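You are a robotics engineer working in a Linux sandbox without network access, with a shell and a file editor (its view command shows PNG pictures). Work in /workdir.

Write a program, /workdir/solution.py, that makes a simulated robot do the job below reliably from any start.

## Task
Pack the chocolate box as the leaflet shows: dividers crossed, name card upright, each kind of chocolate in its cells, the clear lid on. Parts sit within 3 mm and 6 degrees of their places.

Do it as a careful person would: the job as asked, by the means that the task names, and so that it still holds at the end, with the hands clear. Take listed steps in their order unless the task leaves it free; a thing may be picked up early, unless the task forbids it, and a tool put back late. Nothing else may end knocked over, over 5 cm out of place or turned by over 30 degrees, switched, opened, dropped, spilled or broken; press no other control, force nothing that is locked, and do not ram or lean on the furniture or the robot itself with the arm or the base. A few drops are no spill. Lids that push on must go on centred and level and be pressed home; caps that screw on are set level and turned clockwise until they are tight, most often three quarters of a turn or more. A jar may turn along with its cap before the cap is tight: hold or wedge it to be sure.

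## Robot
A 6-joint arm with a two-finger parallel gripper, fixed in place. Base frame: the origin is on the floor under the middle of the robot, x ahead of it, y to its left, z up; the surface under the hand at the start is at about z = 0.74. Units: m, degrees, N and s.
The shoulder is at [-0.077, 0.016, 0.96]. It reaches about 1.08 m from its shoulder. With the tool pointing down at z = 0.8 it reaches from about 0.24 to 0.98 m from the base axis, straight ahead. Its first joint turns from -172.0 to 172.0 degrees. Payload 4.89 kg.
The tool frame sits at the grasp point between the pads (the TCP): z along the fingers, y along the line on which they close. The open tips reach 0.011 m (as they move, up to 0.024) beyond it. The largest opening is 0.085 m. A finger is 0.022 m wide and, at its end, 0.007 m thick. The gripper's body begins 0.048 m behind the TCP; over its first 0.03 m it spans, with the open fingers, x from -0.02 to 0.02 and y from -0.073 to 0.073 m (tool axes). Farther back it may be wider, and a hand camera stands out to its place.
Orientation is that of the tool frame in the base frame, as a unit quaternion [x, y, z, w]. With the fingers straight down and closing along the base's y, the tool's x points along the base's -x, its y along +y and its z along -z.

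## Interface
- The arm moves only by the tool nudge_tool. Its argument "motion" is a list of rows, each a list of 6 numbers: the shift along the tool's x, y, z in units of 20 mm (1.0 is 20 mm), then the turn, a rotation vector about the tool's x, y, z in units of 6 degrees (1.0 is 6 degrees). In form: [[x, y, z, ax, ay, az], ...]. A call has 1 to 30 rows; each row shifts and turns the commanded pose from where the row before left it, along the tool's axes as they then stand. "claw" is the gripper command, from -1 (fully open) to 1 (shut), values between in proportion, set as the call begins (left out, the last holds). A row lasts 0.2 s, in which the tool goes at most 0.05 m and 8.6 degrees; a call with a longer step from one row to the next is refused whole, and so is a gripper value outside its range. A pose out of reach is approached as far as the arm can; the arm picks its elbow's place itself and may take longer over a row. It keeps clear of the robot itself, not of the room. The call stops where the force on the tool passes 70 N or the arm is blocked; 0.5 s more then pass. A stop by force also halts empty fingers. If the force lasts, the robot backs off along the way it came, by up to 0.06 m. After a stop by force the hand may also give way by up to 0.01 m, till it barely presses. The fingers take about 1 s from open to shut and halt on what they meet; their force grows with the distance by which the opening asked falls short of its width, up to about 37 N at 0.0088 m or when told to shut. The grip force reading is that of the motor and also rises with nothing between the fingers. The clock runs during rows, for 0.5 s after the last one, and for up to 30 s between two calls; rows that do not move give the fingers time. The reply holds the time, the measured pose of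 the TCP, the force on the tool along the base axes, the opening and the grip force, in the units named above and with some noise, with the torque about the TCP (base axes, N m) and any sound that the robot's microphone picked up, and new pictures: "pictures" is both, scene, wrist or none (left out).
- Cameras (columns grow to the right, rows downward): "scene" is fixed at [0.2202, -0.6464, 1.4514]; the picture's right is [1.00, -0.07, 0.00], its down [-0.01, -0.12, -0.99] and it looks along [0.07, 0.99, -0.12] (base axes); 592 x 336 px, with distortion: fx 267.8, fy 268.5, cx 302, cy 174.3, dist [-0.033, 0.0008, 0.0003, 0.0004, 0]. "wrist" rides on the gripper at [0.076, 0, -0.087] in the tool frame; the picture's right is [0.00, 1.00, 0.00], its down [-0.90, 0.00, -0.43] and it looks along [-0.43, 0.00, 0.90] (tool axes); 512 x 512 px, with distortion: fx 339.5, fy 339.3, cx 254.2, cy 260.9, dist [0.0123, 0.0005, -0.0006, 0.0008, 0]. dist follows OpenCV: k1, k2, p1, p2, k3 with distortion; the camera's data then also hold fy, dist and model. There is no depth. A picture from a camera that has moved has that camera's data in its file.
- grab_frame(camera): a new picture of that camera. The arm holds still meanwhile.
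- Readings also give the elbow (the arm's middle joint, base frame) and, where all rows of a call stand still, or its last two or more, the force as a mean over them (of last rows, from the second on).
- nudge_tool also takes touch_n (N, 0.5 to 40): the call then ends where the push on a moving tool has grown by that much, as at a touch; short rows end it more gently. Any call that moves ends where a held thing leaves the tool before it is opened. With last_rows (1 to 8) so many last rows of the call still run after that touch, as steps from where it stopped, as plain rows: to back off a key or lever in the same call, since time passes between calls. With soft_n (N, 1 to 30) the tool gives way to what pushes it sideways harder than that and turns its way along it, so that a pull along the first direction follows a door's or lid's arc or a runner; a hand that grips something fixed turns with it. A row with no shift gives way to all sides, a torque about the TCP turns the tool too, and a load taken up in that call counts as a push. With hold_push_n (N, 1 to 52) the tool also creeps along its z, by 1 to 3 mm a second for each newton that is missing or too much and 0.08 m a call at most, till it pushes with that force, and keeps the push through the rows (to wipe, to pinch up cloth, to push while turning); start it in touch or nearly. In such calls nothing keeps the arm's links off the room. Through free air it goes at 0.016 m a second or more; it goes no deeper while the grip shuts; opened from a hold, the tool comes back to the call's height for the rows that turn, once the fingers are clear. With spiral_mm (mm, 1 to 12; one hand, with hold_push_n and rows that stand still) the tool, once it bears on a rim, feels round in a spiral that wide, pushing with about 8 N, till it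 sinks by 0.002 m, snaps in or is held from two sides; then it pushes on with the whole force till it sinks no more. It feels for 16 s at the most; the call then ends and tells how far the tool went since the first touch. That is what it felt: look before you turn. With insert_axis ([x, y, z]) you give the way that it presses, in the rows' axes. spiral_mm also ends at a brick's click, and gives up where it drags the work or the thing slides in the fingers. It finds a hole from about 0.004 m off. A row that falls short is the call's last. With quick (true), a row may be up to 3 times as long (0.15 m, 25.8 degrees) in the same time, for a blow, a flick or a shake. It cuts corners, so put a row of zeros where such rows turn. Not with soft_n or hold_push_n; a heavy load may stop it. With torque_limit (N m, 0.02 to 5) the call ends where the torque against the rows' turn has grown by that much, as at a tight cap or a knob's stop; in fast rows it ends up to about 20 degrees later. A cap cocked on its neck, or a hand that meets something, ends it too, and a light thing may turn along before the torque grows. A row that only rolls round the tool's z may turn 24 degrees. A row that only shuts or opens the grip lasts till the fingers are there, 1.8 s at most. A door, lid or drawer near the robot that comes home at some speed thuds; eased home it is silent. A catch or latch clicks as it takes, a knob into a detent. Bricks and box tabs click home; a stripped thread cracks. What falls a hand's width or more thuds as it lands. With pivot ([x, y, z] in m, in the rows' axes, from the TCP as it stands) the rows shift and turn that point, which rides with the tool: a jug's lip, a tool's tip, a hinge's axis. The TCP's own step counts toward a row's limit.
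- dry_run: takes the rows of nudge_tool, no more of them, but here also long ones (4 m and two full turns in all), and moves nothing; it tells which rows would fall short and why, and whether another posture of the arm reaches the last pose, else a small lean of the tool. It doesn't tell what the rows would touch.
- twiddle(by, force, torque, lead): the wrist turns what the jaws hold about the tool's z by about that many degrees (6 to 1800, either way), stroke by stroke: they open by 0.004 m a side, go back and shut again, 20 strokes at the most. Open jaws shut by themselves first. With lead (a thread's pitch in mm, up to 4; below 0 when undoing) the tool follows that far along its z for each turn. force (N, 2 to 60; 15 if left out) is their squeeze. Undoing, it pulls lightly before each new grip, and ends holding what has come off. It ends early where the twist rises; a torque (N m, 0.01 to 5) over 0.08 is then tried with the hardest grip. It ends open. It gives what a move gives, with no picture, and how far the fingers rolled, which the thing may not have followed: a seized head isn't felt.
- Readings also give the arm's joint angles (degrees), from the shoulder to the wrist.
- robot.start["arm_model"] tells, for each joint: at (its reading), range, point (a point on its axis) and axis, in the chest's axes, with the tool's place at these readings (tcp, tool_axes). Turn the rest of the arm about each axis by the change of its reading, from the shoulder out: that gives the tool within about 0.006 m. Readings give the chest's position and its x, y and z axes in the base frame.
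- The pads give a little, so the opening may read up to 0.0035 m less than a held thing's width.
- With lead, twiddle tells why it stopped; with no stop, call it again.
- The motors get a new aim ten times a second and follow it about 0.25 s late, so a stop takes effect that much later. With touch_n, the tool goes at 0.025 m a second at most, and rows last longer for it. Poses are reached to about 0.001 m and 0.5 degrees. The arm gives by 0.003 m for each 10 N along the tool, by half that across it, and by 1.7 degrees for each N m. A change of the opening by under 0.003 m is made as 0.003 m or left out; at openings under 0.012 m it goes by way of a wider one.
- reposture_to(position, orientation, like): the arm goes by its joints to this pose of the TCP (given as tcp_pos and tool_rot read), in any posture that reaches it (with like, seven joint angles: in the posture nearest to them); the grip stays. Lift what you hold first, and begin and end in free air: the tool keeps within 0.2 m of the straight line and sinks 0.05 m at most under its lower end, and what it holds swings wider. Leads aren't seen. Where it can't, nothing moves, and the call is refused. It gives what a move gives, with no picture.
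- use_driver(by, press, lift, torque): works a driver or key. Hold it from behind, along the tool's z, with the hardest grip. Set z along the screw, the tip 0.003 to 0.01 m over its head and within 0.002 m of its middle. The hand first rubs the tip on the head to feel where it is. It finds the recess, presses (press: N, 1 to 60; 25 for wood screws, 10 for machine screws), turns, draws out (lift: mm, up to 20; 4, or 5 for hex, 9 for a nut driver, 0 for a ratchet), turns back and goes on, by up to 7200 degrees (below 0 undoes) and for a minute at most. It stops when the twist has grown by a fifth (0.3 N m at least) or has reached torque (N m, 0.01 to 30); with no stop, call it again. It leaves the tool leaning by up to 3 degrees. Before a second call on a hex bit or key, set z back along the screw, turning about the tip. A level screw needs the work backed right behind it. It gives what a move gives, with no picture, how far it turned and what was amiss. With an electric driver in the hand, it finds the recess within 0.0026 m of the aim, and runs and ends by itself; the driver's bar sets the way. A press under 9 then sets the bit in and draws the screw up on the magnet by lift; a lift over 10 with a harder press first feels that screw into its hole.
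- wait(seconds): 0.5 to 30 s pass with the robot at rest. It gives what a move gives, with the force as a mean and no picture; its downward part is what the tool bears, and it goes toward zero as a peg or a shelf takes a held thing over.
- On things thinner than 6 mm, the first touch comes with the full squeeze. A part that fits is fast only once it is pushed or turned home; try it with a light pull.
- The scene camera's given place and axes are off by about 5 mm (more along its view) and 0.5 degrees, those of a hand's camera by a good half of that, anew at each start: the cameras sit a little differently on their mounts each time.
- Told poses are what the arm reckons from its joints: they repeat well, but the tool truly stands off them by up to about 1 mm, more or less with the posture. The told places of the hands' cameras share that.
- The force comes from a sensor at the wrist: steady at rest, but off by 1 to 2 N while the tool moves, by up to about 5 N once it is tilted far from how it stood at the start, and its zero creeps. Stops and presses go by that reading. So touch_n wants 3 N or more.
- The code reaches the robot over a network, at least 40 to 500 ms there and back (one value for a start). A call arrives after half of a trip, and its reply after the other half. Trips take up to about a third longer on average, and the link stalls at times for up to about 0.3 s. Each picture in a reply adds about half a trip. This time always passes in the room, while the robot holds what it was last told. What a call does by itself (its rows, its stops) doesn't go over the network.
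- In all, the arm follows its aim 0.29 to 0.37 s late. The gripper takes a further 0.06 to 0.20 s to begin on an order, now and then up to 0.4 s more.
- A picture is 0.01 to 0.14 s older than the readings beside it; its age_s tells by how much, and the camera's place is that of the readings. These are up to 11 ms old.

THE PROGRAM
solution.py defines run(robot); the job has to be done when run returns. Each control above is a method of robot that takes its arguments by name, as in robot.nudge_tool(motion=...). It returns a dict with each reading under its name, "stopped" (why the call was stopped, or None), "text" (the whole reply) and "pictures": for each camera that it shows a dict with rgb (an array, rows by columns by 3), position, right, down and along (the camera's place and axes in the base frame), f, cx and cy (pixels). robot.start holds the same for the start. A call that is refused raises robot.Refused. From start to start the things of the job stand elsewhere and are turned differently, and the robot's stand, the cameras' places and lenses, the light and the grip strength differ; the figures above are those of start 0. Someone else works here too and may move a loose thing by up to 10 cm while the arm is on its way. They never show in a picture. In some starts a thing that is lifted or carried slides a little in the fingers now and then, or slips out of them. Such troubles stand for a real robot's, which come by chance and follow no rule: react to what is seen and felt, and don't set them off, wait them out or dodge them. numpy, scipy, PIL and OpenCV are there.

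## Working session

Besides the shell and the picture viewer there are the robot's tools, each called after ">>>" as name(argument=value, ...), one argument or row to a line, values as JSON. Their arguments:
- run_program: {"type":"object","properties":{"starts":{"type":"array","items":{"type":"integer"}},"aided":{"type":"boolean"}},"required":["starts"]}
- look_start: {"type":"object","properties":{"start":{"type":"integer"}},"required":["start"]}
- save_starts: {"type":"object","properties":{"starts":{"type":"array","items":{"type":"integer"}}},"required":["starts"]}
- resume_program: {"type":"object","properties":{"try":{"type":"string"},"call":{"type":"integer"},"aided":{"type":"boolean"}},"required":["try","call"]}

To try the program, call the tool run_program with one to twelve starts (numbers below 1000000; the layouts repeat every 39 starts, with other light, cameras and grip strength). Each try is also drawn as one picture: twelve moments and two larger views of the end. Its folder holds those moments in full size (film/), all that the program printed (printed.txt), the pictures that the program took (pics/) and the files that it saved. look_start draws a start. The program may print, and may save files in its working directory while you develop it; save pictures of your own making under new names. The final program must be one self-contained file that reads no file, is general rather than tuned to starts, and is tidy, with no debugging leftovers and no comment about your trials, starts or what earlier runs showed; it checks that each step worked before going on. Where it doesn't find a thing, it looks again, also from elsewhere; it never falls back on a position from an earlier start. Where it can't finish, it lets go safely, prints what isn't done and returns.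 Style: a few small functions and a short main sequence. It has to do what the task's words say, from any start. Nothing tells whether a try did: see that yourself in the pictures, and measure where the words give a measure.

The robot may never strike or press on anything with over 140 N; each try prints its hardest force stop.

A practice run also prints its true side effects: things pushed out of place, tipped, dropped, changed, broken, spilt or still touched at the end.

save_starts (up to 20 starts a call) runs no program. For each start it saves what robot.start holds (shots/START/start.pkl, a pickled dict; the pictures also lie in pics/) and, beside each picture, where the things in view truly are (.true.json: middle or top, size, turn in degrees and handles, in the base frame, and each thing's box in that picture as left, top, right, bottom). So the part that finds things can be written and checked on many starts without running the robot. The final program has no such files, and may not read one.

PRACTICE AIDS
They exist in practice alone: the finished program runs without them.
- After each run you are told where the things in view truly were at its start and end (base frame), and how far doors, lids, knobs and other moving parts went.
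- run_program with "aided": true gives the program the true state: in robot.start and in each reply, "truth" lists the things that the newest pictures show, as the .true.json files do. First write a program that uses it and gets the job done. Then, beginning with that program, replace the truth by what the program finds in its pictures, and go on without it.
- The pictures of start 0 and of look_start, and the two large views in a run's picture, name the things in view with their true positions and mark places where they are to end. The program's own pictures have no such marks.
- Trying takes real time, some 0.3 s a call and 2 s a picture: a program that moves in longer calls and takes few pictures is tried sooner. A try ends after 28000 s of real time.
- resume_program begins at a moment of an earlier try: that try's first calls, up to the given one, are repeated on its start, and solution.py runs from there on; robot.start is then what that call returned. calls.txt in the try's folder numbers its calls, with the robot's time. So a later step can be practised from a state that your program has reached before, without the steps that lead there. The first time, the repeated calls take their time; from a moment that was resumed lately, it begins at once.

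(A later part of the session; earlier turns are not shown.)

```bash
cd /workdir && cat src/c_parts.py src/d_sweets.py src/e_scene.py
```

```text
# ---------------------------------------------------------------- dividers and card

FLOOR = 0.005
CARD_SCREEN = block((81, 3, 10), (81, 5, 34))
SIDESTEPS = ((0, 0), (0, 0.8), (0, -0.8), (1.2, 0), (-1.2, 0), (0, 1.6), (0, -1.6), (1.2, 0.8), (-1.2, -0.8),
             (1.2, -0.8), (-1.2, 0.8), (2.4, 0), (-2.4, 0))


class Part:
    """A divider or the card: its frame is at the middle of its lower edge, with x along it.

    `marks` are its notches, or the berries on the card's front; `trail` is where it was last carried.
    """

    def __init__(self, name, length, height, marks, slot, place):
        self.name, self.length, self.height = name, length * MM, height * MM
        self.is_card, self.marks = name == "name card", np.array(marks) * MM
        self.colour, self.edge = (paper, ivory) if self.is_card else (gold, gold)
        self.shape = [block((length / 2 - 3, 1.5, 0), (length / 2, 1.5, 4), (length / 2, 1.5, height))]
        self.middle = pose((0, 0, self.height / 2))
        self.slot = level(0, slot * MM, 0.008)
        self.place = level(place[0] * MM, place[1] * MM, FLOOR, place[2] * DEG)
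        self.trail, self.fitted = [], False


def make_parts():
    long = ("long divider", 159, 16, [(x, 0, 12.5) for x in (-40, 0, 40)])
    short = ("short divider", 118, 16, [(x, 0, 3.5) for x in (-20, 20)])
    card = ("name card", 158, 32, [(x, -1.5, 22.5) for x in (-63.5, 63.5)])
    return [Part(*long, -80, (0, 16, 0)), Part(*long, -48, (0, -24, 0)), Part(*short, -16, (0, -4, 90)),
            Part(*short, 16, (-40, -4, 90)), Part(*short, 48, (40, -4, 90)), Part(*card, 80, (0, 62.3, 0))]


def ways_home(part, box, hold):
    """The tool's poses that put a held part in its place, the easiest first."""
    turns = [0] if part.is_card else [0, np.pi]
    return sorted((box @ part.place @ level(0, 0, 0, turn) @ inv(hold) for turn in turns), key=roll_of)


def choose_hold(part, frame, box):
    """How to hold a part so that both its slot in the rack and its place are within reach."""
    options = []
    for lean in np.array([0, -8, 8, -16, 16, -24, 24]) * DEG:
        for turn in (0, np.pi):
            hold = holding(part.height - 0.008 + 0.008 * abs(np.sin(lean)), turn, lean)
            ends = [raised(frame @ inv(hold), 0.04), ways_home(part, box, hold)[0]]
            if all(map(reachable, ends)):
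                options.append((20 * abs(lean) + max(map(roll_of, ends)), hold))
    if not options:
        raise Trouble(f"the {part.name} is out of reach")
    return min(options, key=lambda each: each[0])[1]


def fit_hold(view, part, hold):
    """How a part sits between the fingers, and how well that fits the picture."""
    spread = (0.006, 0.0005, 0.004, 0.4 * DEG)
    (x, y, _, yaw), match = fit([view], part.shape, part.edge, lambda n, _: view.tool @ hold @ level(*n), spread, (24, 4, 3))
    return hold @ level(x, y, 0, yaw), match


def fit_slot(view, part, frame):
    """Where a part stands in the rack, in whose slots it may lean."""
    def leaning(angle):
        turn = pose((0, 0, 0.008), (angle, 0, 0)) @ pose((0, 0, -0.008))
        return fit_level([view], [put(turn, part.shape[0])], part.edge, frame)

    return best_of(leaning(angle * DEG) for angle in (0, -4, 4, -8, 8))


def take_part(hand, scene, part, frame):
    """Lift a standing part by its upper edge; returns its pose in the tool's frame."""
    hold = choose_hold(part, frame, scene.box.pose)
    part.trail = [frame[:3, 3]]
    hand.grip(0.018)
    for height in (0.04, 0.022):
        hand.travel(raised(frame @ inv(hold), height))
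        frame, match = fit_slot(hand.look(), part, frame)
        if match < 0.5:
            raise Trouble(f"the {part.name} is not where it stood")
    if hand.lower(frame @ inv(hold), 6, 0.004) > 0.003:
        raise Trouble(f"the fingers met something at the {part.name}")
    hand.take(part.name, 0.001, 0.006)
    hold[[0, 2], 3] = (inv(hand.pose) @ frame)[[0, 2], 3]
    part.trail = hand.trail
    scene.note_taken()
    hand.rise(0.03)
    return hold


def hover(hand, box, goal):
    """Go to a pose given in the box's frame, following the box if it has moved; returns a picture from there."""
    for _ in range(3):
        hand.travel(within_reach(box.pose @ goal))
        view = hand.look()
        if box.track(view):
            return view
        seek(hand, box)
    raise Trouble("the box is hard to see")


def press_home(hand, part, box):
    """Press on a part's upper edge with the shut fingers."""
    hand.grip(0)
    tool = box.pose @ part.place @ inv(holding(part.height, 0, 0))
    tool = min((tool, tool @ level(0, 0, 0, np.pi)), key=roll_of)
    hand.travel(raised(tool, 0.015))
    high = hand.lower(raised(tool, -0.002), 6, 0.0015) - 0.002
    hand.rise(0.03)
    if high > 0.002:
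        raise Trouble(f"the {part.name} stands too high")


def insert(hand, part, box, hold):
    """Lower a held part into its slots, trying a little to the sides if it meets something."""
    for along, across in SIDESTEPS:
        view = hover(hand, box, raised(inv(box.pose) @ ways_home(part, box.pose, hold)[0], 0.026))
        hold, match = fit_hold(view, part, hold)
        if match < 0.4:
            raise Trouble(f"the {part.name} has turned in the fingers")
        home = ways_home(part, box.pose, hold @ level(along * MM, across * MM, 0))[0]
        hand.move(raised(home, 0.02), step=0.004)
        high = hand.lower(raised(home, -0.003), 6, 0.0015) - 0.003
        if high < 0.005:
            hand.let_go()
            return press_home(hand, part, box) if high > 0.0012 else None
        hand.move(raised(home, 0.026), step=0.006)
    raise Trouble(f"the {part.name} does not go into its slots")


def in_place(view, part, box):
    """Whether a picture shows the part's upper edge where it belongs."""
    half, top = part.length / 2 / MM, part.height / MM
    upper, rest = block((half, 1.5, top - 6), (half, 1.5, top)), block((half + 6, 1.5, 0), (half + 6, 1.5, top - 3))
    shift, match = fit([view], [upper], part.edge, lambda n, _: box.pose @ part.place @ level(*n), (0.002, MM, MM), (5, 3), [rest])
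    dbg('PLACE', part.name, r3(shift), round(match, 2))
    return match > 0.65 and norm(shift) < 0.003


def fit_part(hand, scene, part):
    hand.grip(0.085)
    seek(hand, scene.rack)
    frame = recover(hand, scene, part) if part.trail else scene.rack.pose @ part.slot
    insert(hand, part, scene.box, take_part(hand, scene, part, frame))
    hand.grip(0.085)
    view = seek(hand, scene.box)
    if not in_place(view, part, scene.box):
        raise Trouble(f"the {part.name} is not in its place")
    part.fitted, scene.contents = True, contents(view, scene.box)
# ---------------------------------------------------------------- chocolates: seeing them

SLAB = 0.01
MIDDLE = pose((0, 0, 0.0105))


class Kind:
    """A kind of chocolate: its frame is at the middle of its base, and its sides are `straight` so far up.

    `trim` is the colour and radius of its decoration, `top` the colour and shape that it shows in a cell.
    """

    def __init__(self, name, colour, edge, body, straight, trim, top):
        self.name, self.colour, self.edge, self.shape = f"{name} chocolate", colour, edge, [body]
        self.trim, self.top = trim, top
        self.square = len(body) < 20
        self.size, self.straight = 2 * body[:, 0].max(), straight * MM

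    def spun(self, frame):
        """The poses in which it fills the same space."""
        return [frame @ level(0, 0, 0, turn * DEG) for turn in range(0, 360, 90 if self.square else 15)]


DARK = Kind("dark", black, sombre, turned((13.3, 0), (13.4, 19.3), (12.2, 20.7)), 19.5,
            (berry, 7), (berry, turned((7, 21), (6.5, 24), (3, 27))))
MILK = Kind("milk", brown, brown, block((12.4, 12.4, 0), (12.5, 12.5, 19.8), (11, 11, 21)), 19.5,
            (gold, 5), (gold, turned((5, 22), (4.3, 24.5))))
PINK = Kind("pink", rosy, rosy, turned((13.4, 0), (13.6, 15), (8.5, 24.2)), 15,
            None, (rosy, turned((13.6, 14), (13.6, 15), (8.5, 24.2))))
WHITE = Kind("white", cream, cream, turned((13.4, 0), (13.5, 20), (12.8, 20.7)), 19.5,
             (berry, 8.7), (pale, turned((13.5, 15), (13.5, 20), (12.8, 20.7))))
PATTERN = [[DARK, WHITE, MILK, PINK], [MILK, DARK, DARK, MILK], [PINK, MILK, WHITE, DARK]]


class Cell:
    """A chocolate's place in the box; the rows are counted from the back."""

    def __init__(self, row, column):
        self.kind, self.filled = PATTERN[row][column], False
        self.place = level(-0.06 + 0.04 * column, 0.036 - 0.04 * row, FLOOR)


class Spot:
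    """Where a loose chocolate seems to be, and how clearly it shows."""

    def __init__(self, kind, place, score):
        self.kind, self.place, self.score = kind, place, score


def covers(thing, place, half_sides):
    return thing.pose is not None and (np.abs(put(inv(thing.pose), place)[:2]) < np.array(half_sides) * MM).all()


def spot_chocolates(views, middle, span):
    """Small patches of a chocolate's colour on a plain ground, the clearest first."""
    middle = np.r_[middle[:2], TABLE + 0.017]
    chart = Chart(views, plain, middle, span, 0.002)
    large = cv2.dilate(cv2.erode(1 - cv2.blur(chart.share, (5, 5)), disc(10)), disc(14))
    ground = ramp(chart.around(0.02, 0.032), 0.25, 0.55) * (1 - large)
    peaks, spots = [], []
    for kind in (DARK, MILK, PINK, WHITE):
        chart = Chart(views, kind.colour, middle, span, 0.002)
        share = chart.around(0, 0.012)
        score = (share - 1.5 * chart.around(0.021, 0.028)) * ground
        for at in map(tuple, np.argwhere((score > 0.2) & (score == cv2.dilate(score, disc(9))))):
            peaks.append((score[at] + share[at], Spot(kind, chart.points[at], score[at])))
    for _, spot in sorted(peaks, key=lambda each: -each[0]):
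        if all(norm(spot.place - other.place) > 0.02 for other in spots):
            spots.append(spot)
    return spots


def trim_score(views, kind, frame):
    """From -1 to 1: whether the decoration shows wherever this pose turns the top to a camera."""
    if kind.trim is None:
        return 0.0
    colour, radius = kind.trim
    points, scores = put(frame, turned(*[(radius * part, 21.5) for part in (0.27, 0.6, 0.92)])), []
    for view in views:
        sight = view.camera[:3, 3] - points[0]
        share = np.percentile(colour(*tones(view.sample(view.pixels(points)[None]))), 85)
        scores.append(ramp(frame[:3, 2] @ sight / norm(sight), 0.05, 0.3) * (2 * share - 1))
    return np.mean(scores)


def lowest(kind, frame):
    return put(frame, kind.shape[0])[:, 2].min()


def fit_chocolate(views, kind, guess, tipping=0.0, reaches=(14, 8, 4, 3)):
    """A chocolate's pose near a guess, and how well it fits; `tipping` is how far its tilt may stray."""
    def place(numbers, _=None):
        return guess @ MIDDLE @ pose(numbers[:3], numbers[3:]) @ inv(MIDDLE)

    spread = [0.008] * 3 + [tipping + 1e-6] * 2 + [0.3 if kind.square else 1e-6]
    numbers, match = fit(views, kind.shape, kind.edge, place, spread, reaches)
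    frame = place(numbers)
    afloat = np.abs(lowest(kind, frame) - TABLE - np.array([0, FLOOR, SLAB])).min()
    return frame, match + 0.2 * trim_score(views, kind, frame) - 0.3 * ramp(afloat, 0.002, 0.006)


def lie_of(views, kind, place, height=0.017):
    """How the chocolate at about this place stands or lies, and how well that fits."""
    def guesses(tilt, turns):
        return [level(*place[:2], TABLE + height, turn * DEG) @ pose(turn=(0, tilt * DEG, 0)) @ inv(MIDDLE) for turn in turns]

    upright = best_of(fit_chocolate(views, kind, each) for each in guesses(0, (0, 30, 60) if kind.square else (0,)))
    if upright[1] > 0.95:
        return upright
    tipped = guesses(25, range(0, 360, 60)) + guesses(100, range(0, 360, 30)) + guesses(180, (0, 45))
    frame, match = best_of(fit_chocolate(views, kind, each, 0.3) for each in tipped)
    if tilt_of(frame) < 14 * DEG or match < upright[1] + 0.05:
        return upright
    if not kind.square:
        frame = frame @ level(0, 0, 0, np.arctan2(frame[2, 1], frame[2, 0]))
    return frame, match
# ---------------------------------------------------------------- what is on the table

class Scene:
    def __init__(self, start):
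        self.parts = make_parts()
        self.cells = [Cell(row, column) for row in range(3) for column in range(4)]
        self.box = Thing("box", BOX, maroon, crimson, 0.015)
        self.rack = Thing("rack", RACK, warm, warm, 0.016)
        self.lid = Thing("lid", LID, crimson, crimson, 0.04)
        self.loose, self.visited, self.on_table = [], [], [start]
        self.surveys, self.table, self.front, self.contents = 0, None, None, None
        self.note_taken()

    def note_taken(self):
        """Bring the looks of the rack and the box up to date when a part has moved over."""
        left, card = [part for part in self.parts if not part.trail], self.parts[-1]
        self.rack.shape = RACK + [put(each.slot, each.shape[0]) for each in left if not each.is_card]
        self.rack.screens = [put(card.slot, CARD_SCREEN)] * bool(left)
        self.box.screens = [put(card.place, CARD_SCREEN)] * (not left)

    def survey(self, hand):
        """Look over the whole table for the rack, the lid, the chocolates and free room."""
        hand.grip(0.085)
        views = survey(hand, self.box.pose[:3, 3], (0, 9, -9)[self.surveys % 3] * DEG)
        self.surveys += 1
        if self.front is None:
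            self.find_front(hand, views)
        self.table = Chart(views, bare, self.box.pose[:3, 3], 0.5, 0.005)
        self.note(views, self.box.pose[:3, 3], 0.62, 0.62)
        self.on_table += [spot.place for spot in self.loose if spot.score > 0.7]

    def find_front(self, hand, views):
        """Find the rack and the lid; the lid lies square to the table, on the line behind which the leaflets stand."""
        for thing in (self.lid, self.rack):
            frame, match = thing.search(views)
            thing.pose = frame if match > 0.3 else None
            seek(hand, thing)
            self.on_table += list(put(thing.pose, block((45, 70, 0))))
        self.lid.first, lid = self.lid.pose, self.lid.pose[:3, 3]
        back = sum((lid - other)[:2] / norm((lid - other)[:2]) for other in (AXIS, self.box.pose[:3, 3]))
        self.front = inv(max((self.lid.pose @ level(0, 0, 0, turn * np.pi / 2) for turn in range(4)),
                             key=lambda frame: frame[:2, 1] @ back))

    def note(self, views, middle, span, well_seen):
        """Bring the list of loose chocolates up to date from pictures of a place."""
        taken = ((self.box, (92, 76)), (self.rack, (50, 102)), (self.lid, (92, 76)))
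        self.loose = [spot for spot in self.loose if norm((spot.place - middle)[:2]) > well_seen]
        for spot in spot_chocolates(views, middle, span):
            spot.score *= ramp(put(self.front, spot.place)[1], 0.08, 0.02)
            known = any(norm(spot.place - other.place) < 0.02 for other in self.loose)
            hidden = any(covers(thing, spot.place, size) for thing, size in taken)
            if spot.score > 0.15 and norm((spot.place - AXIS)[:2]) < 1.15 and not known and not hidden:
                self.loose.append(spot)

    def likeliest(self, kind):
        """The most promising spot of a kind and its promise, which falls with each visit to it."""
        promises = [(spot, spot.score * 0.8 ** self.visits(spot.place, 0.025)) for spot in self.loose if spot.kind is kind]
        return best_of(promises + [(None, 0)])

    def visits(self, place, radius):
        return sum(norm(place - other) < radius for other in self.visited)

    def standing(self):
        """The parts that are known to stand in the rack or in the box, with their poses."""
        return ([(part, self.rack.pose @ part.slot) for part in self.parts if not part.trail]
                + [(part, self.box.pose @ part.place) for part in self.parts if part.fitted])

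    def solids(self, place):
        """What the hand may meet on its way to a place: (pose, half length, half width, rounding, height) in mm."""
        box, lid = self.box.pose, self.lid.pose
        solids = [(self.rack.pose, 45, 97, 0, 14), (lid, 88, 72, 0, 37), (lid, 34, 11, 0, 54), (box, 88, 72, 0, 5)]
        solids += [(box @ level(x * MM, y * MM, 0), length, width, 0, 22.7) for side in (-1, 1)
                   for x, y, length, width in ((80 * side, 0, 4, 68), (0, 66 * side, 84, 2))]
        solids += [(frame, part.length / 2 / MM, 1.5, 0, part.height / MM) for part, frame in self.standing()]
        small = [(box @ cell.place, *((12.5, 12.5, 0) if cell.kind.square else (0, 0, 13.5)), 25)
                 for cell in self.cells if cell.filled]
        small += [(level(*spot.place[:2], TABLE), 0, 0, 18, 37) for spot in self.loose if spot.score > 0.3]
        solids += [solid for solid in small if norm((solid[0][:3, 3] - place)[:2]) > 0.018]
        above_cells = self.parts[-1].fitted and covers(self.box, place, (84, 68))
        return [solid for solid in solids if not above_cells or solid[0][2, 3] + solid[-1] * MM > TABLE + 0.023]

    def clearance(self, points, place):
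        """How far each point is from the things round a place."""
        gaps = []
        for frame, length, width, rounding, height in self.solids(place):
            local = put(inv(frame), points) / MM
            beyond = np.abs(local[..., :2]) - (length, width)
            aside = norm(np.maximum(beyond, 0), axis=-1) + np.minimum(beyond.max(-1), 0) - rounding
            gaps.append(np.maximum(aside, local[..., 2] - height))
        return np.min(gaps, 0) * MM

    def overhang(self, points, place):
        """How far each point reaches behind the work, where the leaflets stand."""
        local = put(self.front, points)
        return np.maximum(local[..., 1] - 0.25 * local[..., 2] - max(put(self.front, place)[1] + 0.035, -0.03), 0)

    def easiest(self, frames, hold, width, load=None):
        """Of the tool's poses that have a held thing at one of these frames: the one with most room, and its merit."""
        tools = [frame @ inv(hold) for frame in frames]
        tools = [tool for tool in tools if tool[2, 2] < -np.cos(48.5 * DEG) and abs(tool[2, 1]) < 0.55 and reachable(tool)]
        if not tools:
            return None, -np.inf
        place = put(frames[0], MIDDLE[:3, 3])
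        shape = hand_points(width) if load is None else np.vstack([hand_points(width), put(hold, load)])
        points = np.array([put(tool, shape) for tool in tools])
        room = (np.minimum(self.clearance(points, place).min(1), 0.006 if load is None else 0.03)
                - 0.3 * self.overhang(points, place).max(1) - np.maximum(TABLE - points[..., 2].min(1), 0))
        merits = [gap / MM - 0.5 * roll_of(tool) - 10 * abs(tool[2, 1]) for tool, gap in zip(tools, room)]
        return best_of(zip(tools, merits))

    def free_place(self, near):
        """A bare patch of table amid the things on it, well within reach."""
        share = self.table.around(0, 0.05) + self.table.around(0.05, 0.11)
        places = self.table.points.reshape(-1, 3)
        amid = Delaunay(np.array(self.on_table)[:, :2]).find_simplex(places[:, :2]) >= 0
        merit = (share.ravel() + 12 * np.minimum(self.clearance(places - (0, 0, 1), AXIS), 0.09)
                 - 3 * np.maximum(np.abs(norm((places - AXIS)[:, :2], axis=1) - 0.56) - 0.1, 0)
                 - 0.2 * norm(places - near, axis=1) - 5 * np.maximum(put(self.front, places)[:, 1] + 0.2, 0))
        return places[amid][merit[amid].argmax()]

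    def clear_patch(self, hand, near):
        """A free place, chosen again after a look at it."""
        place = self.free_place(near)
        self.note([hand.look_at(place, 0.33)], place, 0.18, 0.1)
        return self.free_place(place)
```

```bash
cd /workdir && cat src/f_pack.py src/g_lid.py
```

```text
# ---------------------------------------------------------------- chocolates: moving them

def inspect(hand, scene, spot):
    """Look at a chocolate from two sides; returns its pose."""
    hand.grip(0.085)
    place, kind = spot.place, spot.kind
    scene.visited.append(place)
    for distance in (0.33, 0.15) if spot.score < 0.6 else (0.15,):
        views = [hand.look_at(place, distance, bearing(place) + turn * DEG, 30 * DEG) for turn in (30, -30)]
        scene.note(views, place, 0.16, 0.05)
        near = [each.place for each in scene.loose if each.kind is kind and norm(each.place - place) < 0.02]
        if not near:
            raise Trouble(f"no {kind.name} is where one seemed to be")
        place = near[0]
    frame, match = lie_of(views, kind, place)
    if match < 0.45:
        raise Trouble(f"it is unclear how the {kind.name} lies")
    return frame


def plan_direct(scene, cell, frame):
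    """The best grip that takes an upright chocolate straight to its cell: (tool, hold), merit."""
    kind, options = cell.kind, []
    for lean in np.array([0, -8, 8, -16, 16, -24, 24]) * DEG:
        hold = holding(kind.straight - 0.007, 0, lean)
        tool, merit = scene.easiest(kind.spun(frame), hold, kind.size + 0.007)
        ease = scene.easiest(kind.spun(raised(scene.box.pose @ cell.place, 0.005)), hold, kind.size + 0.004)[1]
        options.append(((tool, hold), merit + min(ease, 1) - 12 * abs(lean)))
    return best_of(options)


def plan_regrip(scene, kind, frame, place):
    """The best grip for setting a chocolate down at a place, upright if that can be: (tool, hold, last tool), merit."""
    options = []
    for lean in np.arange(-180, 180, 8) * DEG:
        hold = holding(kind.straight / 2, 0, lean)
        tool, merit = scene.easiest(kind.spun(frame), hold, kind.size + 0.007)
        for tilt, cost in ((0, 0), (12, 1), (-12, 1), (24, 2.5), (-24, 2.5), (90, 9), (-90, 9)) if tool is not None else ():
            lying = pose(turn=(0, tilt * DEG, 0))
            ends = [level(*place[:2], TABLE - lowest(kind, lying), turn * DEG) @ lying for turn in range(0, 360, 30)]
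            end, ease = scene.easiest(ends, hold, kind.size + 0.007)
            if end is not None:
                options.append(((tool, hold, end), merit + ease - cost + 3 * abs(tool[2, 2]) + 3 * abs(end[2, 2])))
    if not options:
        raise Trouble(f"the {kind.name} is out of reach")
    return best_of(options)


def pick_chocolate(hand, scene, kind, frame, tool, hold):
    """Take a chocolate, after a last look from just above it; returns its pose in the tool's frame."""
    hand.grip(kind.size + 0.007)
    hand.travel(within_reach(raised(tool, 0.035)))
    shift, match = fit([hand.look()], kind.shape, kind.edge, lambda n, _: pose((*n, 0)) @ frame, (0.003, 0.003), (8, 4, 3))
    if match < 0.35 or norm(shift) > 0.005:
        raise Trouble(f"the {kind.name} has moved")
    tool = pose((*shift, 0)) @ tool
    hand.move(raised(tool, 0.022), step=0.006)
    if hand.lower(tool) > 0.006:
        raise Trouble(f"the fingers met something beside the {kind.name}")
    if hand.state["stopped"]:
        hand.rise(0.001)
    hand.take(kind.name, kind.size - 0.005, kind.size + 0.005)
    hold = pose((inv(hand.pose) @ tool)[:3, 3] * (1, 0, 1)) @ hold
    scene.loose = [each for each in scene.loose if norm((each.place - put(frame, MIDDLE[:3, 3]))[:2]) > 0.018]
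    hand.rise(0.03)
    return hold


def move_aside(hand, scene, kind, frame):
    """Set a chocolate down on a free patch of table, upright if one grip can do that; returns its spot."""
    place = scene.clear_patch(hand, frame[:3, 3])
    (tool, hold, end), _ = plan_regrip(scene, kind, frame, place)
    hand.set_down(end @ hold @ inv(pick_chocolate(hand, scene, kind, frame, tool, hold)))
    scene.loose.append(Spot(kind, np.r_[place[:2], TABLE + 0.017], 1))
    return scene.loose[-1]


def fetch(hand, scene, cell):
    """Take a chocolate for a cell, upright; returns its pose in the tool's frame."""
    kind = cell.kind
    if scene.likeliest(kind)[1] < 0.62:
        scene.survey(hand)
    spot = scene.likeliest(kind)[0]
    if spot is None:
        raise Trouble(f"no {kind.name} is to be seen")
    for _ in range(4):
        frame = inspect(hand, scene, spot)
        grip, merit = plan_direct(scene, cell, frame) if tilt_of(frame) < DEG else (None, -np.inf)
        if merit > -4:
            return pick_chocolate(hand, scene, kind, frame, *grip)
        spot = move_aside(hand, scene, kind, frame)
    raise Trouble(f"the {kind.name} will not stand upright")


def set_in_cell(hand, scene, cell, hold):
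    """Lower a held chocolate until the fingertips are just above the dividers, and open them a little."""
    box, kind = scene.box, cell.kind
    end = scene.easiest(kind.spun(raised(box.pose @ cell.place, 0.005)), hold, kind.size + 0.004)[0]
    if end is None:
        raise Trouble("the box is out of reach")
    way = inv(box.pose) @ raised(end, TABLE + 0.0237 - put(end, hand_points(kind.size))[:, 2].min())
    hover(hand, box, raised(way, 0.035))
    hand.move(raised(box.pose @ way, 0.025), step=0.01)
    if hand.lower(box.pose @ way) > 0.005:
        raise Trouble(f"the {kind.name} does not go into its cell")
    hand.let_go(0.005)


def in_cell(view, box, cell):
    """Whether a picture shows the right chocolate upright in the middle of a cell."""
    colour, top = cell.kind.top
    shift, match = fit([view], [top], colour, lambda n, _: box.pose @ cell.place @ level(*n, 0), (0.006, 0.006), (8, 4, 3))
    dbg('CELL', cell.kind.name, r3(cell.place[:2, 3]), r3(shift), round(match, 2))
    return match > 0.55 and norm(shift) < 0.0024


def contents(view, box):
    """The tones of the box seen from straight above, a millimetre to the pixel."""
    x, y = np.meshgrid(np.arange(-90, 91), np.arange(-75, 76))
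    return tones(view.sample(view.pixels(put(box.pose, np.stack([x, y, 0 * x + 24], -1) * MM))))


def newcomer(view, scene, kind):
    """Where a chocolate's colour has appeared in the box since it was last in order, or None."""
    gain = kind.colour(*contents(view, scene.box)) - kind.colour(*scene.contents)
    _, most, _, (x, y) = cv2.minMaxLoc(cv2.filter2D(gain, -1, np.float32(disc(12) / disc(12).sum())))
    dbg('GAIN', kind.name, round(most, 2), x - 90, y - 75)
    return put(scene.box.pose, np.array([x - 90, y - 75, 24]) * MM) if most > 0.2 else None


def lift_out(hand, scene, kind, place):
    """Take a chocolate that lies amiss in the box by what shows of it above the dividers, and set it on the table."""
    patch = scene.clear_patch(hand, place)
    views = [hand.look_at(place, 0.17, bearing(place) + turn * DEG, 14 * DEG) for turn in (-75, 0, 75)]
    frame, _ = best_of(lie_of(views, kind, place, height) for height in (0.018, 0.034))
    middle = put(frame, MIDDLE[:3, 3])
    tips = max(middle[2] - 0.004, TABLE + 0.022)
    frames = [level(*middle, turn * DEG) for turn in range(0, 360, 15)]
    tool, _ = scene.easiest(frames, holding(tips - middle[2], 0, 0), 0.038)
    hand.grip(0.038)
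    hand.travel(raised(tool, 0.03))
    hand.lower(tool)
    if hand.state["stopped"]:
        hand.rise(0.001)
    hand.take(kind.name, 0.014, 0.036)
    hand.rise(0.03)
    hand.set_down(pose((*(patch - tool[:3, 3])[:2], 0)) @ raised(tool, TABLE + 0.012 - middle[2]), 0.015)
    scene.loose.append(Spot(kind, np.r_[patch[:2], TABLE + 0.017], 0.55))
    raise Trouble(f"a {kind.name} lay amiss in the box")


def review(hand, scene):
    """Check every filled cell and take out what lies amiss; returns the next cell to fill, or None."""
    box = scene.box
    hand.grip(0.085)
    view = seek(hand, box)
    for cell in [each for each in scene.cells if not each.filled][:1]:
        cell.filled = in_cell(view, box, cell)
        place = None if cell.filled else newcomer(view, scene, cell.kind)
        if place is not None:
            lift_out(hand, scene, cell.kind, place)
    for cell in [each for each in scene.cells if each.filled and not in_cell(view, box, each)]:
        place = put(box.pose @ cell.place, (0, 0, 0.02))
        if not any(in_cell(hand.look_at(place, 0.2, bearing(place) + turn * DEG, 8 * DEG), box, cell) for turn in (0, 60)):
            cell.filled = False
            lift_out(hand, scene, cell.kind, place)
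    scene.contents = contents(view, box)
    return next((cell for cell in scene.cells if not cell.filled), None)


def pack_chocolates(hand, scene):
    while cell := review(hand, scene):
        set_in_cell(hand, scene, cell, fetch(hand, scene, cell))
# ---------------------------------------------------------------- the lid

LID_HOMES = [level(0, 0, 0.005, turn) for turn in (0, np.pi)]


def plan_lid(scene):
    """The best grip on the lid's bow, by its knot or by its ends: (hold, width)."""
    options = []
    for turn, width in ((0, 0.016), (np.pi, 0.016), (np.pi / 2, 0.068), (-np.pi / 2, 0.068)):
        for lean in np.arange(-32, 33, 8) * DEG:
            hold = holding(0.039 + 0.011 * abs(np.sin(lean)), turn, lean, width)
            tool = raised(scene.lid.pose @ inv(hold), 0.03)
            end = min((raised(scene.box.pose @ home @ inv(hold), 0.03) for home in LID_HOMES), key=roll_of)
            overhang = scene.overhang(put(tool, hand_points(width)), scene.lid.pose[:3, 3]).max()
            if reachable(tool) and reachable(end):
                options.append(((hold, width), -12 * abs(lean) - 40 * overhang - 20 * width - 0.5 * max(map(roll_of, (tool, end)))))
    if not options:
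        raise Trouble("the lid is out of reach")
    return best_of(options)[0]


def take_lid(hand, scene):
    """Lift the lid by its bow; returns its pose in the tool's frame."""
    lid = scene.lid
    hold, width = plan_lid(scene)
    hand.grip(width + 0.012)
    for height in (0.06, 0.025):
        hand.travel(within_reach(raised(lid.pose @ inv(hold), height)))
        lid.pose, match = lid.fit([hand.look()], lid.pose, 0.002, (10, 5, 3))
        if match < 0.5:
            raise Trouble("the lid has moved")
    if hand.lower(lid.pose @ inv(hold), 5) > 0.005:
        raise Trouble("the fingers met something at the lid")
    hand.take("lid's bow", width - 0.005, width + 0.005)
    lid.trail, hold = hand.trail, inv(hand.pose) @ lid.pose
    hand.rise(0.05)
    view = hand.look()
    return inv(view.tool) @ lid.fit([view], view.tool @ hold, 0.002, (10, 5, 3))[0]


def put_lid_on(hand, scene, hold):
    """Lower the lid over the box, trying a little to the sides if it meets a wall, and press it home."""
    box = scene.box
    home = min((box.pose @ each for each in LID_HOMES), key=lambda each: roll_of(each @ inv(hold)))
    hand.travel(within_reach(raised(home @ inv(hold), 0.045)))
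    seen, match = box.fit([hand.look()], box.pose, 0.0007, (6, 3, 3))
    if match < 0.45 or norm((seen - box.pose)[:3, 3]) > 0.005:
        raise Trouble("the box has moved")
    for x, y in ((0, 0), (1.5, 0), (-1.5, 0), (0, 1.5), (0, -1.5)):
        tool = home @ level(x * MM, y * MM, 0) @ inv(hold)
        hand.move(raised(tool, 0.034), step=0.005)
        if hand.lower(raised(tool, -0.003), 6, 0.002) < 0.009:
            hand.press(20)
            return hand.let_go(0.012)
        hand.move(raised(tool, 0.034), step=0.005)
    raise Trouble("the lid does not go down")


def lid_is_on(hand, scene):
    """Whether the ribbon lies level and square over the box, at the height of a lid that is home."""
    hand.grip(0.085)
    home = scene.box.pose @ LID_HOMES[0]
    place = raised(home, 0.04)[:3, 3]
    views = [hand.look_at(place, 0.2, bearing(place) + turn * DEG, 32 * DEG) for turn in (-70, 0, 70)]
    frame, match = fit_free(views, LID, scarlet, home)
    misses = put(inv(home) @ frame, LID[0]) - LID[0]
    dbg('LIDON', round(match, 2), r3(misses[:4]), tilt_of(frame) / DEG)
    return match > 0.55 and np.abs(misses[:, 2]).max() < 0.002 and np.abs(misses[:, :2]).max() < 0.005


def recover_lid(hand, scene):
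    """Find the lid after a failed try; if it lies on the box or against it, put it back where it was at first."""
    lid = scene.lid
    guesses = [raised(tipped(roll), height) for height in (0, 0.025) for roll in (0, -12, 12)]
    lid.pose, _ = find_fallen(hand, scene, lid, (scarlet, scarlet, 0.05), [LID], guesses)
    if lid.pose[2, 3] > TABLE + 0.003:
        hold = take_lid(hand, scene)
        ends = [raised(lid.first, 0) @ turn @ inv(hold) for turn in (np.eye(4), level(0, 0, 0, np.pi))]
        hand.set_down(min(ends, key=roll_of), 0.008)
        lid.pose = lid.first
    lid.pose, lid.trail = level(*lid.pose[:2, 3], TABLE, yaw_of(lid.pose)), []


def close_box(hand, scene):
    if scene.lid.trail:
        recover_lid(hand, scene)
    pack_chocolates(hand, scene)
    seek(hand, scene.lid)
    put_lid_on(hand, scene, take_lid(hand, scene))
    if not lid_is_on(hand, scene):
        raise Trouble("the lid is not on")
```

```bash
cd /workdir && cat src/h_fallen.py src/y_main.py src/zdev.py build.py tmp/drop.py tmp/d1.py lg.sh ed.py
```

```text
# ---------------------------------------------------------------- what has slipped out of the fingers

def tipped(angle):
    return pose(turn=(angle * DEG, 0, 0))


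def masked(view, scene):
    """The picture with the standing parts hidden, so that they are not mistaken for a fallen one."""
    view.hidden |= view.covered([put(frame, part.shape[0]) for part, frame in scene.standing()], np.eye(4), 4)
    return view


def sightings(hand, scene, thing, colour, footprints, height):
    """Level poses near a thing's trail in which its colour fills one of these footprints, the clearest first."""
    ends = np.linspace(thing.trail[0], thing.trail[-1], 9) * (1, 1, 0) + (0, 0, TABLE + height)
    turn = (0, 40, -40)[len(scene.visited) % 3] * DEG
    views = [masked(hand.look_at(place, 0.34, bearing(place) + side * 0.4 + turn), scene) for side, place in zip((-1, 0, 1), ends[::4])]
    charts = [Chart([view], colour, ends[4], 0.2 + norm(ends[0] - ends[4]), 0.002) for view in views]
    points = charts[0].points
    weight = ramp(norm(points[..., None, :] - ends, axis=-1).min(-1), 0.2, 0.08) * ramp(put(scene.front, points)[..., 1], 0.1, 0.05)
    for _ in range(4):
        frame, _ = best_of(chart.best(shape, np.arange(0, 180, 4) * DEG, weight) for chart in charts for shape in footprints)
        yield frame
        weight = weight * (norm(put(inv(frame), points)[..., :2] * (0.3, 1), axis=-1) > 0.02)


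def find_fallen(hand, scene, thing, colour, footprints, guesses):
    """The pose of a thing that may lie any way, and the pictures that show it; `guesses` are relative to a sighting."""
    hand.grip(0.085)
    scene.visited.append(thing.trail[-1])
    for sighting in sightings(hand, scene, thing, colour[0], footprints, colour[2]):
        place = raised(sighting, colour[2])[:3, 3]
        views = [masked(hand.look_at(place, 0.21, bearing(place) + turn * DEG, slant * DEG), scene)
                 for turn, slant in ((-70, 30), (0, 36), (0, 8), (70, 30))]
        frame, match = best_of(fit_free(views, thing.shape, colour[1], sighting @ guess) for guess in guesses)
        if match > 0.55:
            return frame, views
    raise Trouble(f"the {thing.name} is not to be seen")


def fit_free(views, shape, colour, guess):
    """A thing's pose near a guess, turning about the middle of its corners, and how well it fits."""
    middle = pose(np.vstack(shape).mean(0))

    def place(numbers, _=None):
        return guess @ middle @ pose(numbers[:3], numbers[3:]) @ inv(middle)

    numbers, match = fit(views, shape, colour, place, (0.015, 0.01, 0.01, 0.3, 0.1, 0.1), (24, 14, 8, 4, 3))
    seen = np.mean([view.shows(view.pixels(put(place(numbers), np.vstack(shape) * along))) for view in views
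                    for along in np.linspace((0, 1, 1), (1, 1, 1), 6)])
    sunk = TABLE - put(place(numbers), np.vstack(shape))[:, 2].min()
    return place(numbers), match * ramp(seen, 0.1, 0.5) - 0.3 * ramp(sunk, 0.002, 0.006)


def mark_score(views, part, frame):
    """How well the pictures show a part's notches or berries where this pose has them."""
    points = put(frame, part.marks[:, None] + np.linspace(-2, 2, 9)[:, None] * (MM, 0, 0))
    total = 0
    for view in views:
        sight = put(inv(frame), view.camera[:3, 3])
        facing = -sight[1] / norm(sight)
        shown = tones(view.sample(view.pixels(points)))
        marked = berry(*shown).mean(1) if part.is_card else 1 - gold(*shown).min(1)
        weight = ramp(facing if part.is_card else abs(facing), 0.15, 0.7) * view.shows(view.pixels(points[:, 4]))
        total += np.mean(weight * (marked - 0.3))
    return total


def find_part(hand, scene, part):
    """How a part stands or lies that is no longer in its slot."""
    footprints = [part.shape, [put(tipped(90) @ inv(part.middle), part.shape[0])]]
    guesses = [pose((0, 0, height)) @ tipped(roll) @ inv(part.middle) for height in (0.006, 0.022) for roll in range(0, 180, 30)]
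    frame, views = find_fallen(hand, scene, part, (part.colour, part.edge, 0.012), footprints, guesses)
    ways = [frame @ part.middle @ level(0, 0, 0, turn) @ tipped(roll) @ inv(part.middle) for turn in (0, np.pi) for roll in (0, 180)]
    dbg('MARKS', [(round(mark_score(views, part, way), 2), round(way[2, 2], 2)) for way in ways])
    return max(ways, key=lambda way: mark_score(views, part, way) + 0.03 * way[2, 2])


def grips_on(part):
    """Grips on a part, as (fingertips' frame with z toward the tool, width, cost)."""
    for x in np.arange(-60, 61, 15) * MM:
        if abs(x) < part.length / 2 - 0.008:
            start, cost = pose((x, 0, part.height / 2)), 40 * abs(x) + 2 * (abs(x) > MM)
            for side in (0, 180):
                for askew in (0, -15, 15, -30, 30):
                    yield start @ tipped(side) @ pose((0, 0, part.height / 2 - 0.007)) @ tipped(askew), 0.003, cost + abs(askew) / 8
                for askew in (0, -12, 12):
                    yield start @ tipped(side + 90) @ pose((0, 0, -0.001)) @ tipped(askew), part.height, cost + abs(askew) / 5


def plan_rescue(scene, part, frame):
    """The best grip on a part as it lies: (tool, hold, width), merit."""
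    options = []
    for grip, width, cost in grips_on(part):
        for turn, lean in ((0, 0), (np.pi, 0), (0, -14), (np.pi, -14)) if (frame @ grip)[2, 2] > 0.7 else ():
            hold = holding(0.011 * abs(np.sin(lean * DEG)), turn, lean * DEG, width) @ inv(grip)
            tool, merit = scene.easiest([frame], hold, width + 0.011)
            if tool is not None:
                options.append(((tool, hold, width), merit - cost - abs(lean) / 7 - 3 * scene.visits(tool[:3, 3], 0.01)))
    if not options:
        raise Trouble(f"the {part.name} is out of reach")
    return best_of(options)[0]


def topple(hand, part, hold, place):
    """Turn a grip by the edges into one by the faces; returns the new hold.

    With the tool pointing a little upward and the fingers eased, the part falls flat onto the lower finger.
    """
    side = -np.sign(hold[1, 2])
    way = bearing(place)
    upright = tool_pose(put(level(*AXIS[:2], TABLE, way), (0.5, 0, 0.25)), way - side * np.pi / 2)
    hand.travel(upright)
    hand.swivel(upright @ tipped(112 * side))
    hand.grip(hand.width + 0.006)
    hand.grip(0)
    hand.swivel(upright)
    if hand.width < 0.001:
        raise Slip("it slipped out of the fingers")
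    hand.held = hand.width
    return pose((0, 0, finger_reach(0.003) - 0.002)) @ tipped(90 * side) @ pose(turn=rotation_between(np.eye(4), hold))


def set_up(hand, scene, part, frame):
    """Take a part as it lies and set it on a free patch: on its lower edge if that can be, else flat."""
    patch = scene.clear_patch(hand, frame[:3, 3])
    tool, hold, width = plan_rescue(scene, part, frame)
    scene.visited.append(tool[:3, 3])
    hand.grip(width + 0.011 + 0.005 * (width < 0.01))
    hand.travel(within_reach(tool @ pose((0, 0, -0.03))))
    if hand.lower(tool @ pose((0, 0, 0.001)), step=0.002) > 0.008:
        raise Trouble(f"the fingers met something at the {part.name}")
    if hand.state["stopped"]:
        hand.rise(0.0005)
    hand.take(part.name, 0.001, part.height + 0.004)
    part.trail = hand.trail
    hand.rise(0.03)
    if hand.width > part.height - 0.003 and abs(hold[0, 3]) < 0.006:
        hold = topple(hand, part, hold, patch)
    edge = np.linspace(-0.5, 0.5, 12)[:, None] * (part.length, 0, 0) + (0, 0, part.height / 2)
    ends = []
    for roll, cost in ((0, 0), (-150, 40), (-90, 40), (90, 40), (-15, 50), (15, 50), (180, 60), (165, 60)):
        lying = raised(tipped(roll), -put(tipped(roll), part.shape[0])[:, 2].min())
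        frames = [level(*patch[:2], TABLE, bearing(patch) + turn * DEG) @ lying for turn in range(-140, -39, 10)]
        end, merit = scene.easiest(frames + [each @ level(0, 0, 0, np.pi) for each in frames if roll], hold, 0.02, edge)
        ends.append((end, merit - cost))
    if best_of(ends)[0] is None:
        raise Trouble(f"the {part.name} cannot be set down")
    hand.set_down(best_of(ends)[0], 0.012)
    part.trail = [patch]


def recover(hand, scene, part):
    """Find a part that has left its slot and set it on its lower edge if it has fallen; returns its pose."""
    for _ in range(4):
        frame = find_part(hand, scene, part)
        tool, hold, _ = plan_rescue(scene, part, frame)
        if tilt_of(frame) < 9 * DEG and abs(frame[2, 0]) < 0.02 and abs(hold[0, 3]) < 0.006:
            return level(*put(frame, (0, 0, 0.008)) - (0, 0, 0.008), yaw_of(frame))
        set_up(hand, scene, part, frame)
    raise Trouble(f"the {part.name} will not stand")
# ---------------------------------------------------------------- the job

def free_hand(hand):
    """Put back what the fingers still hold, and rise clear."""
    try:
        if hand.held:
            hand.rise(0.03)
            hand.travel(within_reach(raised(hand.origin, 0.03)))
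            hand.lower(hand.origin)
            hand.let_go()
    except Trouble:
        pass
    hand.move(within_reach(raised(hand.aim, max(CARRY - hand.aim[2, 3], 0))), step=0.01)


def persist(hand, tries, step, *things):
    """Do a step, taking it up afresh when it goes wrong."""
    for _ in range(tries):
        try:
            return step(hand, *things)
        except (Trouble, hand.robot.Refused) as trouble:
            print(f"Trying again: {trouble}")
            free_hand(hand)
    raise Trouble("too many tries failed")


def run(robot):
    hand = Hand(robot)
    scene = Scene(hand.pose[:3, 3])
    steps = [("finding the box", 5, calibrate, scene.box), ("finding the parts", 5, scene.survey)]
    steps += [(part.name, 8, fit_part, scene, part) for part in scene.parts]
    steps += [("chocolates", 30, pack_chocolates, scene), ("lid", 8, close_box, scene)]
    try:
        while steps:
            persist(hand, *steps[0][1:])
            steps.pop(0)
        print("The box is packed.")
    except Trouble:
        print("Not done:", ", ".join(step[0] for step in steps))
import pickle, sys, time
_meta = []
def r3(x, k=1000, n=1): return np.round(np.array(x) * k, n).tolist()
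def P(f): return f"{r3(f[:3,3])} yaw {yaw_of(f)/DEG:.2f} tilt {np.degrees(np.arccos(np.clip(f[2,2],-1,1))):.1f}"
_log = open('dev.txt', 'w')
def dbg(*a): print(*a, file=_log, flush=True)
_calls = [0]
class _Robot:
    def __init__(s, r): s.r = r; s.start = r.start; s.Refused = r.Refused
    def __getattr__(s, n):
        def f(**k):
            out = getattr(s.r, n)(**k); _calls[0] += 1
            if out.get('stopped') or 'touch_n' in k or 'claw' in k or 'hold_push_n' in k or 'sound' in out.get('text',''):
                dbg(f"   #{_calls[0]} {n} { {a:(round(b,3) if isinstance(b,float) else b) for a,b in k.items() if a!='motion'} } tcp {out.get('tcp_pos')} F {out.get('contact_force')} w {out.get('width')} g {out.get('grasp_force')} STOP {out.get('stopped')}", [l for l in out['text'].splitlines() if 'sound' in l])
            return out
        return f
_look = Hand.look
def _look2(self):
    v = _look(self); v.n = _calls[0]
    pic = {k: x for k, x in self.state['pictures']['wrist'].items() if k != 'rgb'}
    _meta.append(dict(n=v.n, pic=pic, mount=self.mount, tool=v.tool, width=v.width, by=sys._getframe(1).f_code.co_name, truth=self.state.get('truth')))
    pickle.dump(_meta, open('meta.pkl', 'wb'))
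    dbg(f"  look #{v.n} by {_meta[-1]['by']} t={self.state['time_s']}")
    return v
Hand.look = _look2
def _trace(name, owner=None):
    f = getattr(owner, name) if owner else globals()[name]
    def show(x):
        if isinstance(x, np.ndarray): return P(x) if x.shape == (4, 4) else str(r3(x, 1, 4))[:150] if x.ndim < 2 else '#'
        if isinstance(x, (tuple, list)): return '(' + ', '.join(show(y) for y in x[:14]) + ')'
        if isinstance(x, (float, np.floating)): return f'{x:.4f}'
        if hasattr(x, 'name'): return x.name + (' ' + P(x.pose) if getattr(x, 'pose', None) is not None else '')
        return str(x)[:60] if isinstance(x, (str, int, bool, np.bool_, type(None))) else '.'
    def g(*a, **k):
        t = time.process_time()
        try: out = f(*a, **k)
        except Trouble as e: dbg(f' {name} TROUBLE {e}'); raise
        dbg(f' {name}{show(a)} -> {show(out)} [{time.process_time()-t:.1f}s]'); return out
    if owner: setattr(owner, name, g)
    else: globals()[name] = g
_run = run
def run(robot):
    for n in 'calibrate front_score seek fit_slot fit_hold insert take_part in_place inspect lie_of plan_direct plan_regrip pick_chocolate set_in_cell find_part find_fallen plan_rescue topple set_up recover recover_lid put_lid_on review lift_out newcomer press_home lid_is_on plan_lid take_lid close_box free_hand fit_part move_aside'.split():
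        if n in globals(): _trace(n)
    _trace('lower', Hand); _trace('track', Thing); _trace('fit', Thing)
    (globals().get('TEST') or _run)(_Robot(robot))
import sys,glob
parts=[open(f).read().strip() for f in sorted(glob.glob('src/[a-y]_*.py'))]
text='\n\n\n'.join(parts)+'\n'
if len(sys.argv)>1 and sys.argv[1]!='final':
    text+='\n\n'+open('src/zdev.py').read()
    for f in sys.argv[1:]:
        if f!='dev': text+='\n\n'+open(f).read()
open('solution.py','w').write(text)
compile(text,'solution.py','exec'); print(len(text.splitlines()),'lines')
import random, inspect as _insp
DROP = dict(part=0, sweet=0, lid=0, stop=None, late=False)
_rng = random.Random()
_take, _send = Hand.take, Hand.send
def _take2(self, name, least, most):
    _take(self, name, least, most)
    if not hasattr(self, 'seeded'): _rng.seed(round(self.robot.start['tcp_pos'][0] * 1e4) + DROP.get('seed', 0) + int(self.robot.start['pictures']['wrist']['f'] * 100)); self.seeded = True; self.drops = {}
    by = sys._getframe(1).f_code.co_name; what = 'sweet' if 'choc' in name else 'lid' if 'lid' in name else 'part'
    self.fuse = None
    first = by in ('take_part', 'pick_chocolate', 'take_lid') and sys._getframe(2).f_code.co_name != 'move_aside'
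    if first and not getattr(self, 'dropped_last', False) and _rng.random() < DROP[what]:
        self.fuse = _rng.uniform(*DROP.get('span', (0.1, 1.0))); self.dropped_last = True
    elif first: self.dropped_last = False
def _send2(self, poses, **o):
    if getattr(self, 'fuse', None) is not None and self.held and len(poses) > 2 and norm((poses[-1] - poses[0])[:2, 3]) > 0.03:
        k = max(1, int(self.fuse * (len(poses) - 1))); self.fuse = None
        _send(self, poses[:k + 1]); w = self.width
        dbg('DROP at', P(self.aim))
        self.robot.nudge_tool(motion=[STILL] * 3, claw=float(1 - (w + .012) / .0425)); self.state = self.robot.nudge_tool(motion=[STILL] * 5, claw=1.0)
        if k + 3 < len(poses): _send(self, poses[k:k + 3])
        return None
    return _send(self, poses, **o)
Hand.take, Hand.send = _take2, _send2
def TEST(robot):
    if DROP['stop'] == 'parts':
        global pack_chocolates, close_box
        pack_chocolates = close_box = lambda *a: None
    _run(robot)
DROP.update(part=.6, stop='parts')
#!/bin/bash
# lg.sh RUN pattern before after
grep -v "claw\|^ fit(" runs/*$1/dev.txt | grep -B${3:-6} -A${4:-2} -- "$2" | cut -c1-${5:-230}
def sub(p,a,b,n=1):
    p='/workdir/src/'+p; s=open(p).read(); assert s.count(a)>=1,(p,a); open(p,'w').write(s.replace(a,b) if n==0 else s.replace(a,b,n))
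def redef(p,name,new):
    """replace a top-level def/class, or a method (name starts with '.')"""
    import re
    p='/workdir/src/'+p; s=open(p).read()
    if name[0]=='.': m=re.search(r'^    def %s\(.*?(?=\n\n    def |\n\n    @|\n\n\n|\n?\Z)'%name[1:],s,re.S|re.M)
    else: m=re.search(r'^(def|class) %s\b.*?(?=\n\n\n|\n?\Z)'%name,s,re.S|re.M)
    assert m,(p,name); a,b=m.span()
    if not new: a-=2 if name[0]=='.' else 3
    open(p,'w').write(s[:a]+new.strip('\n')+s[b:])
```

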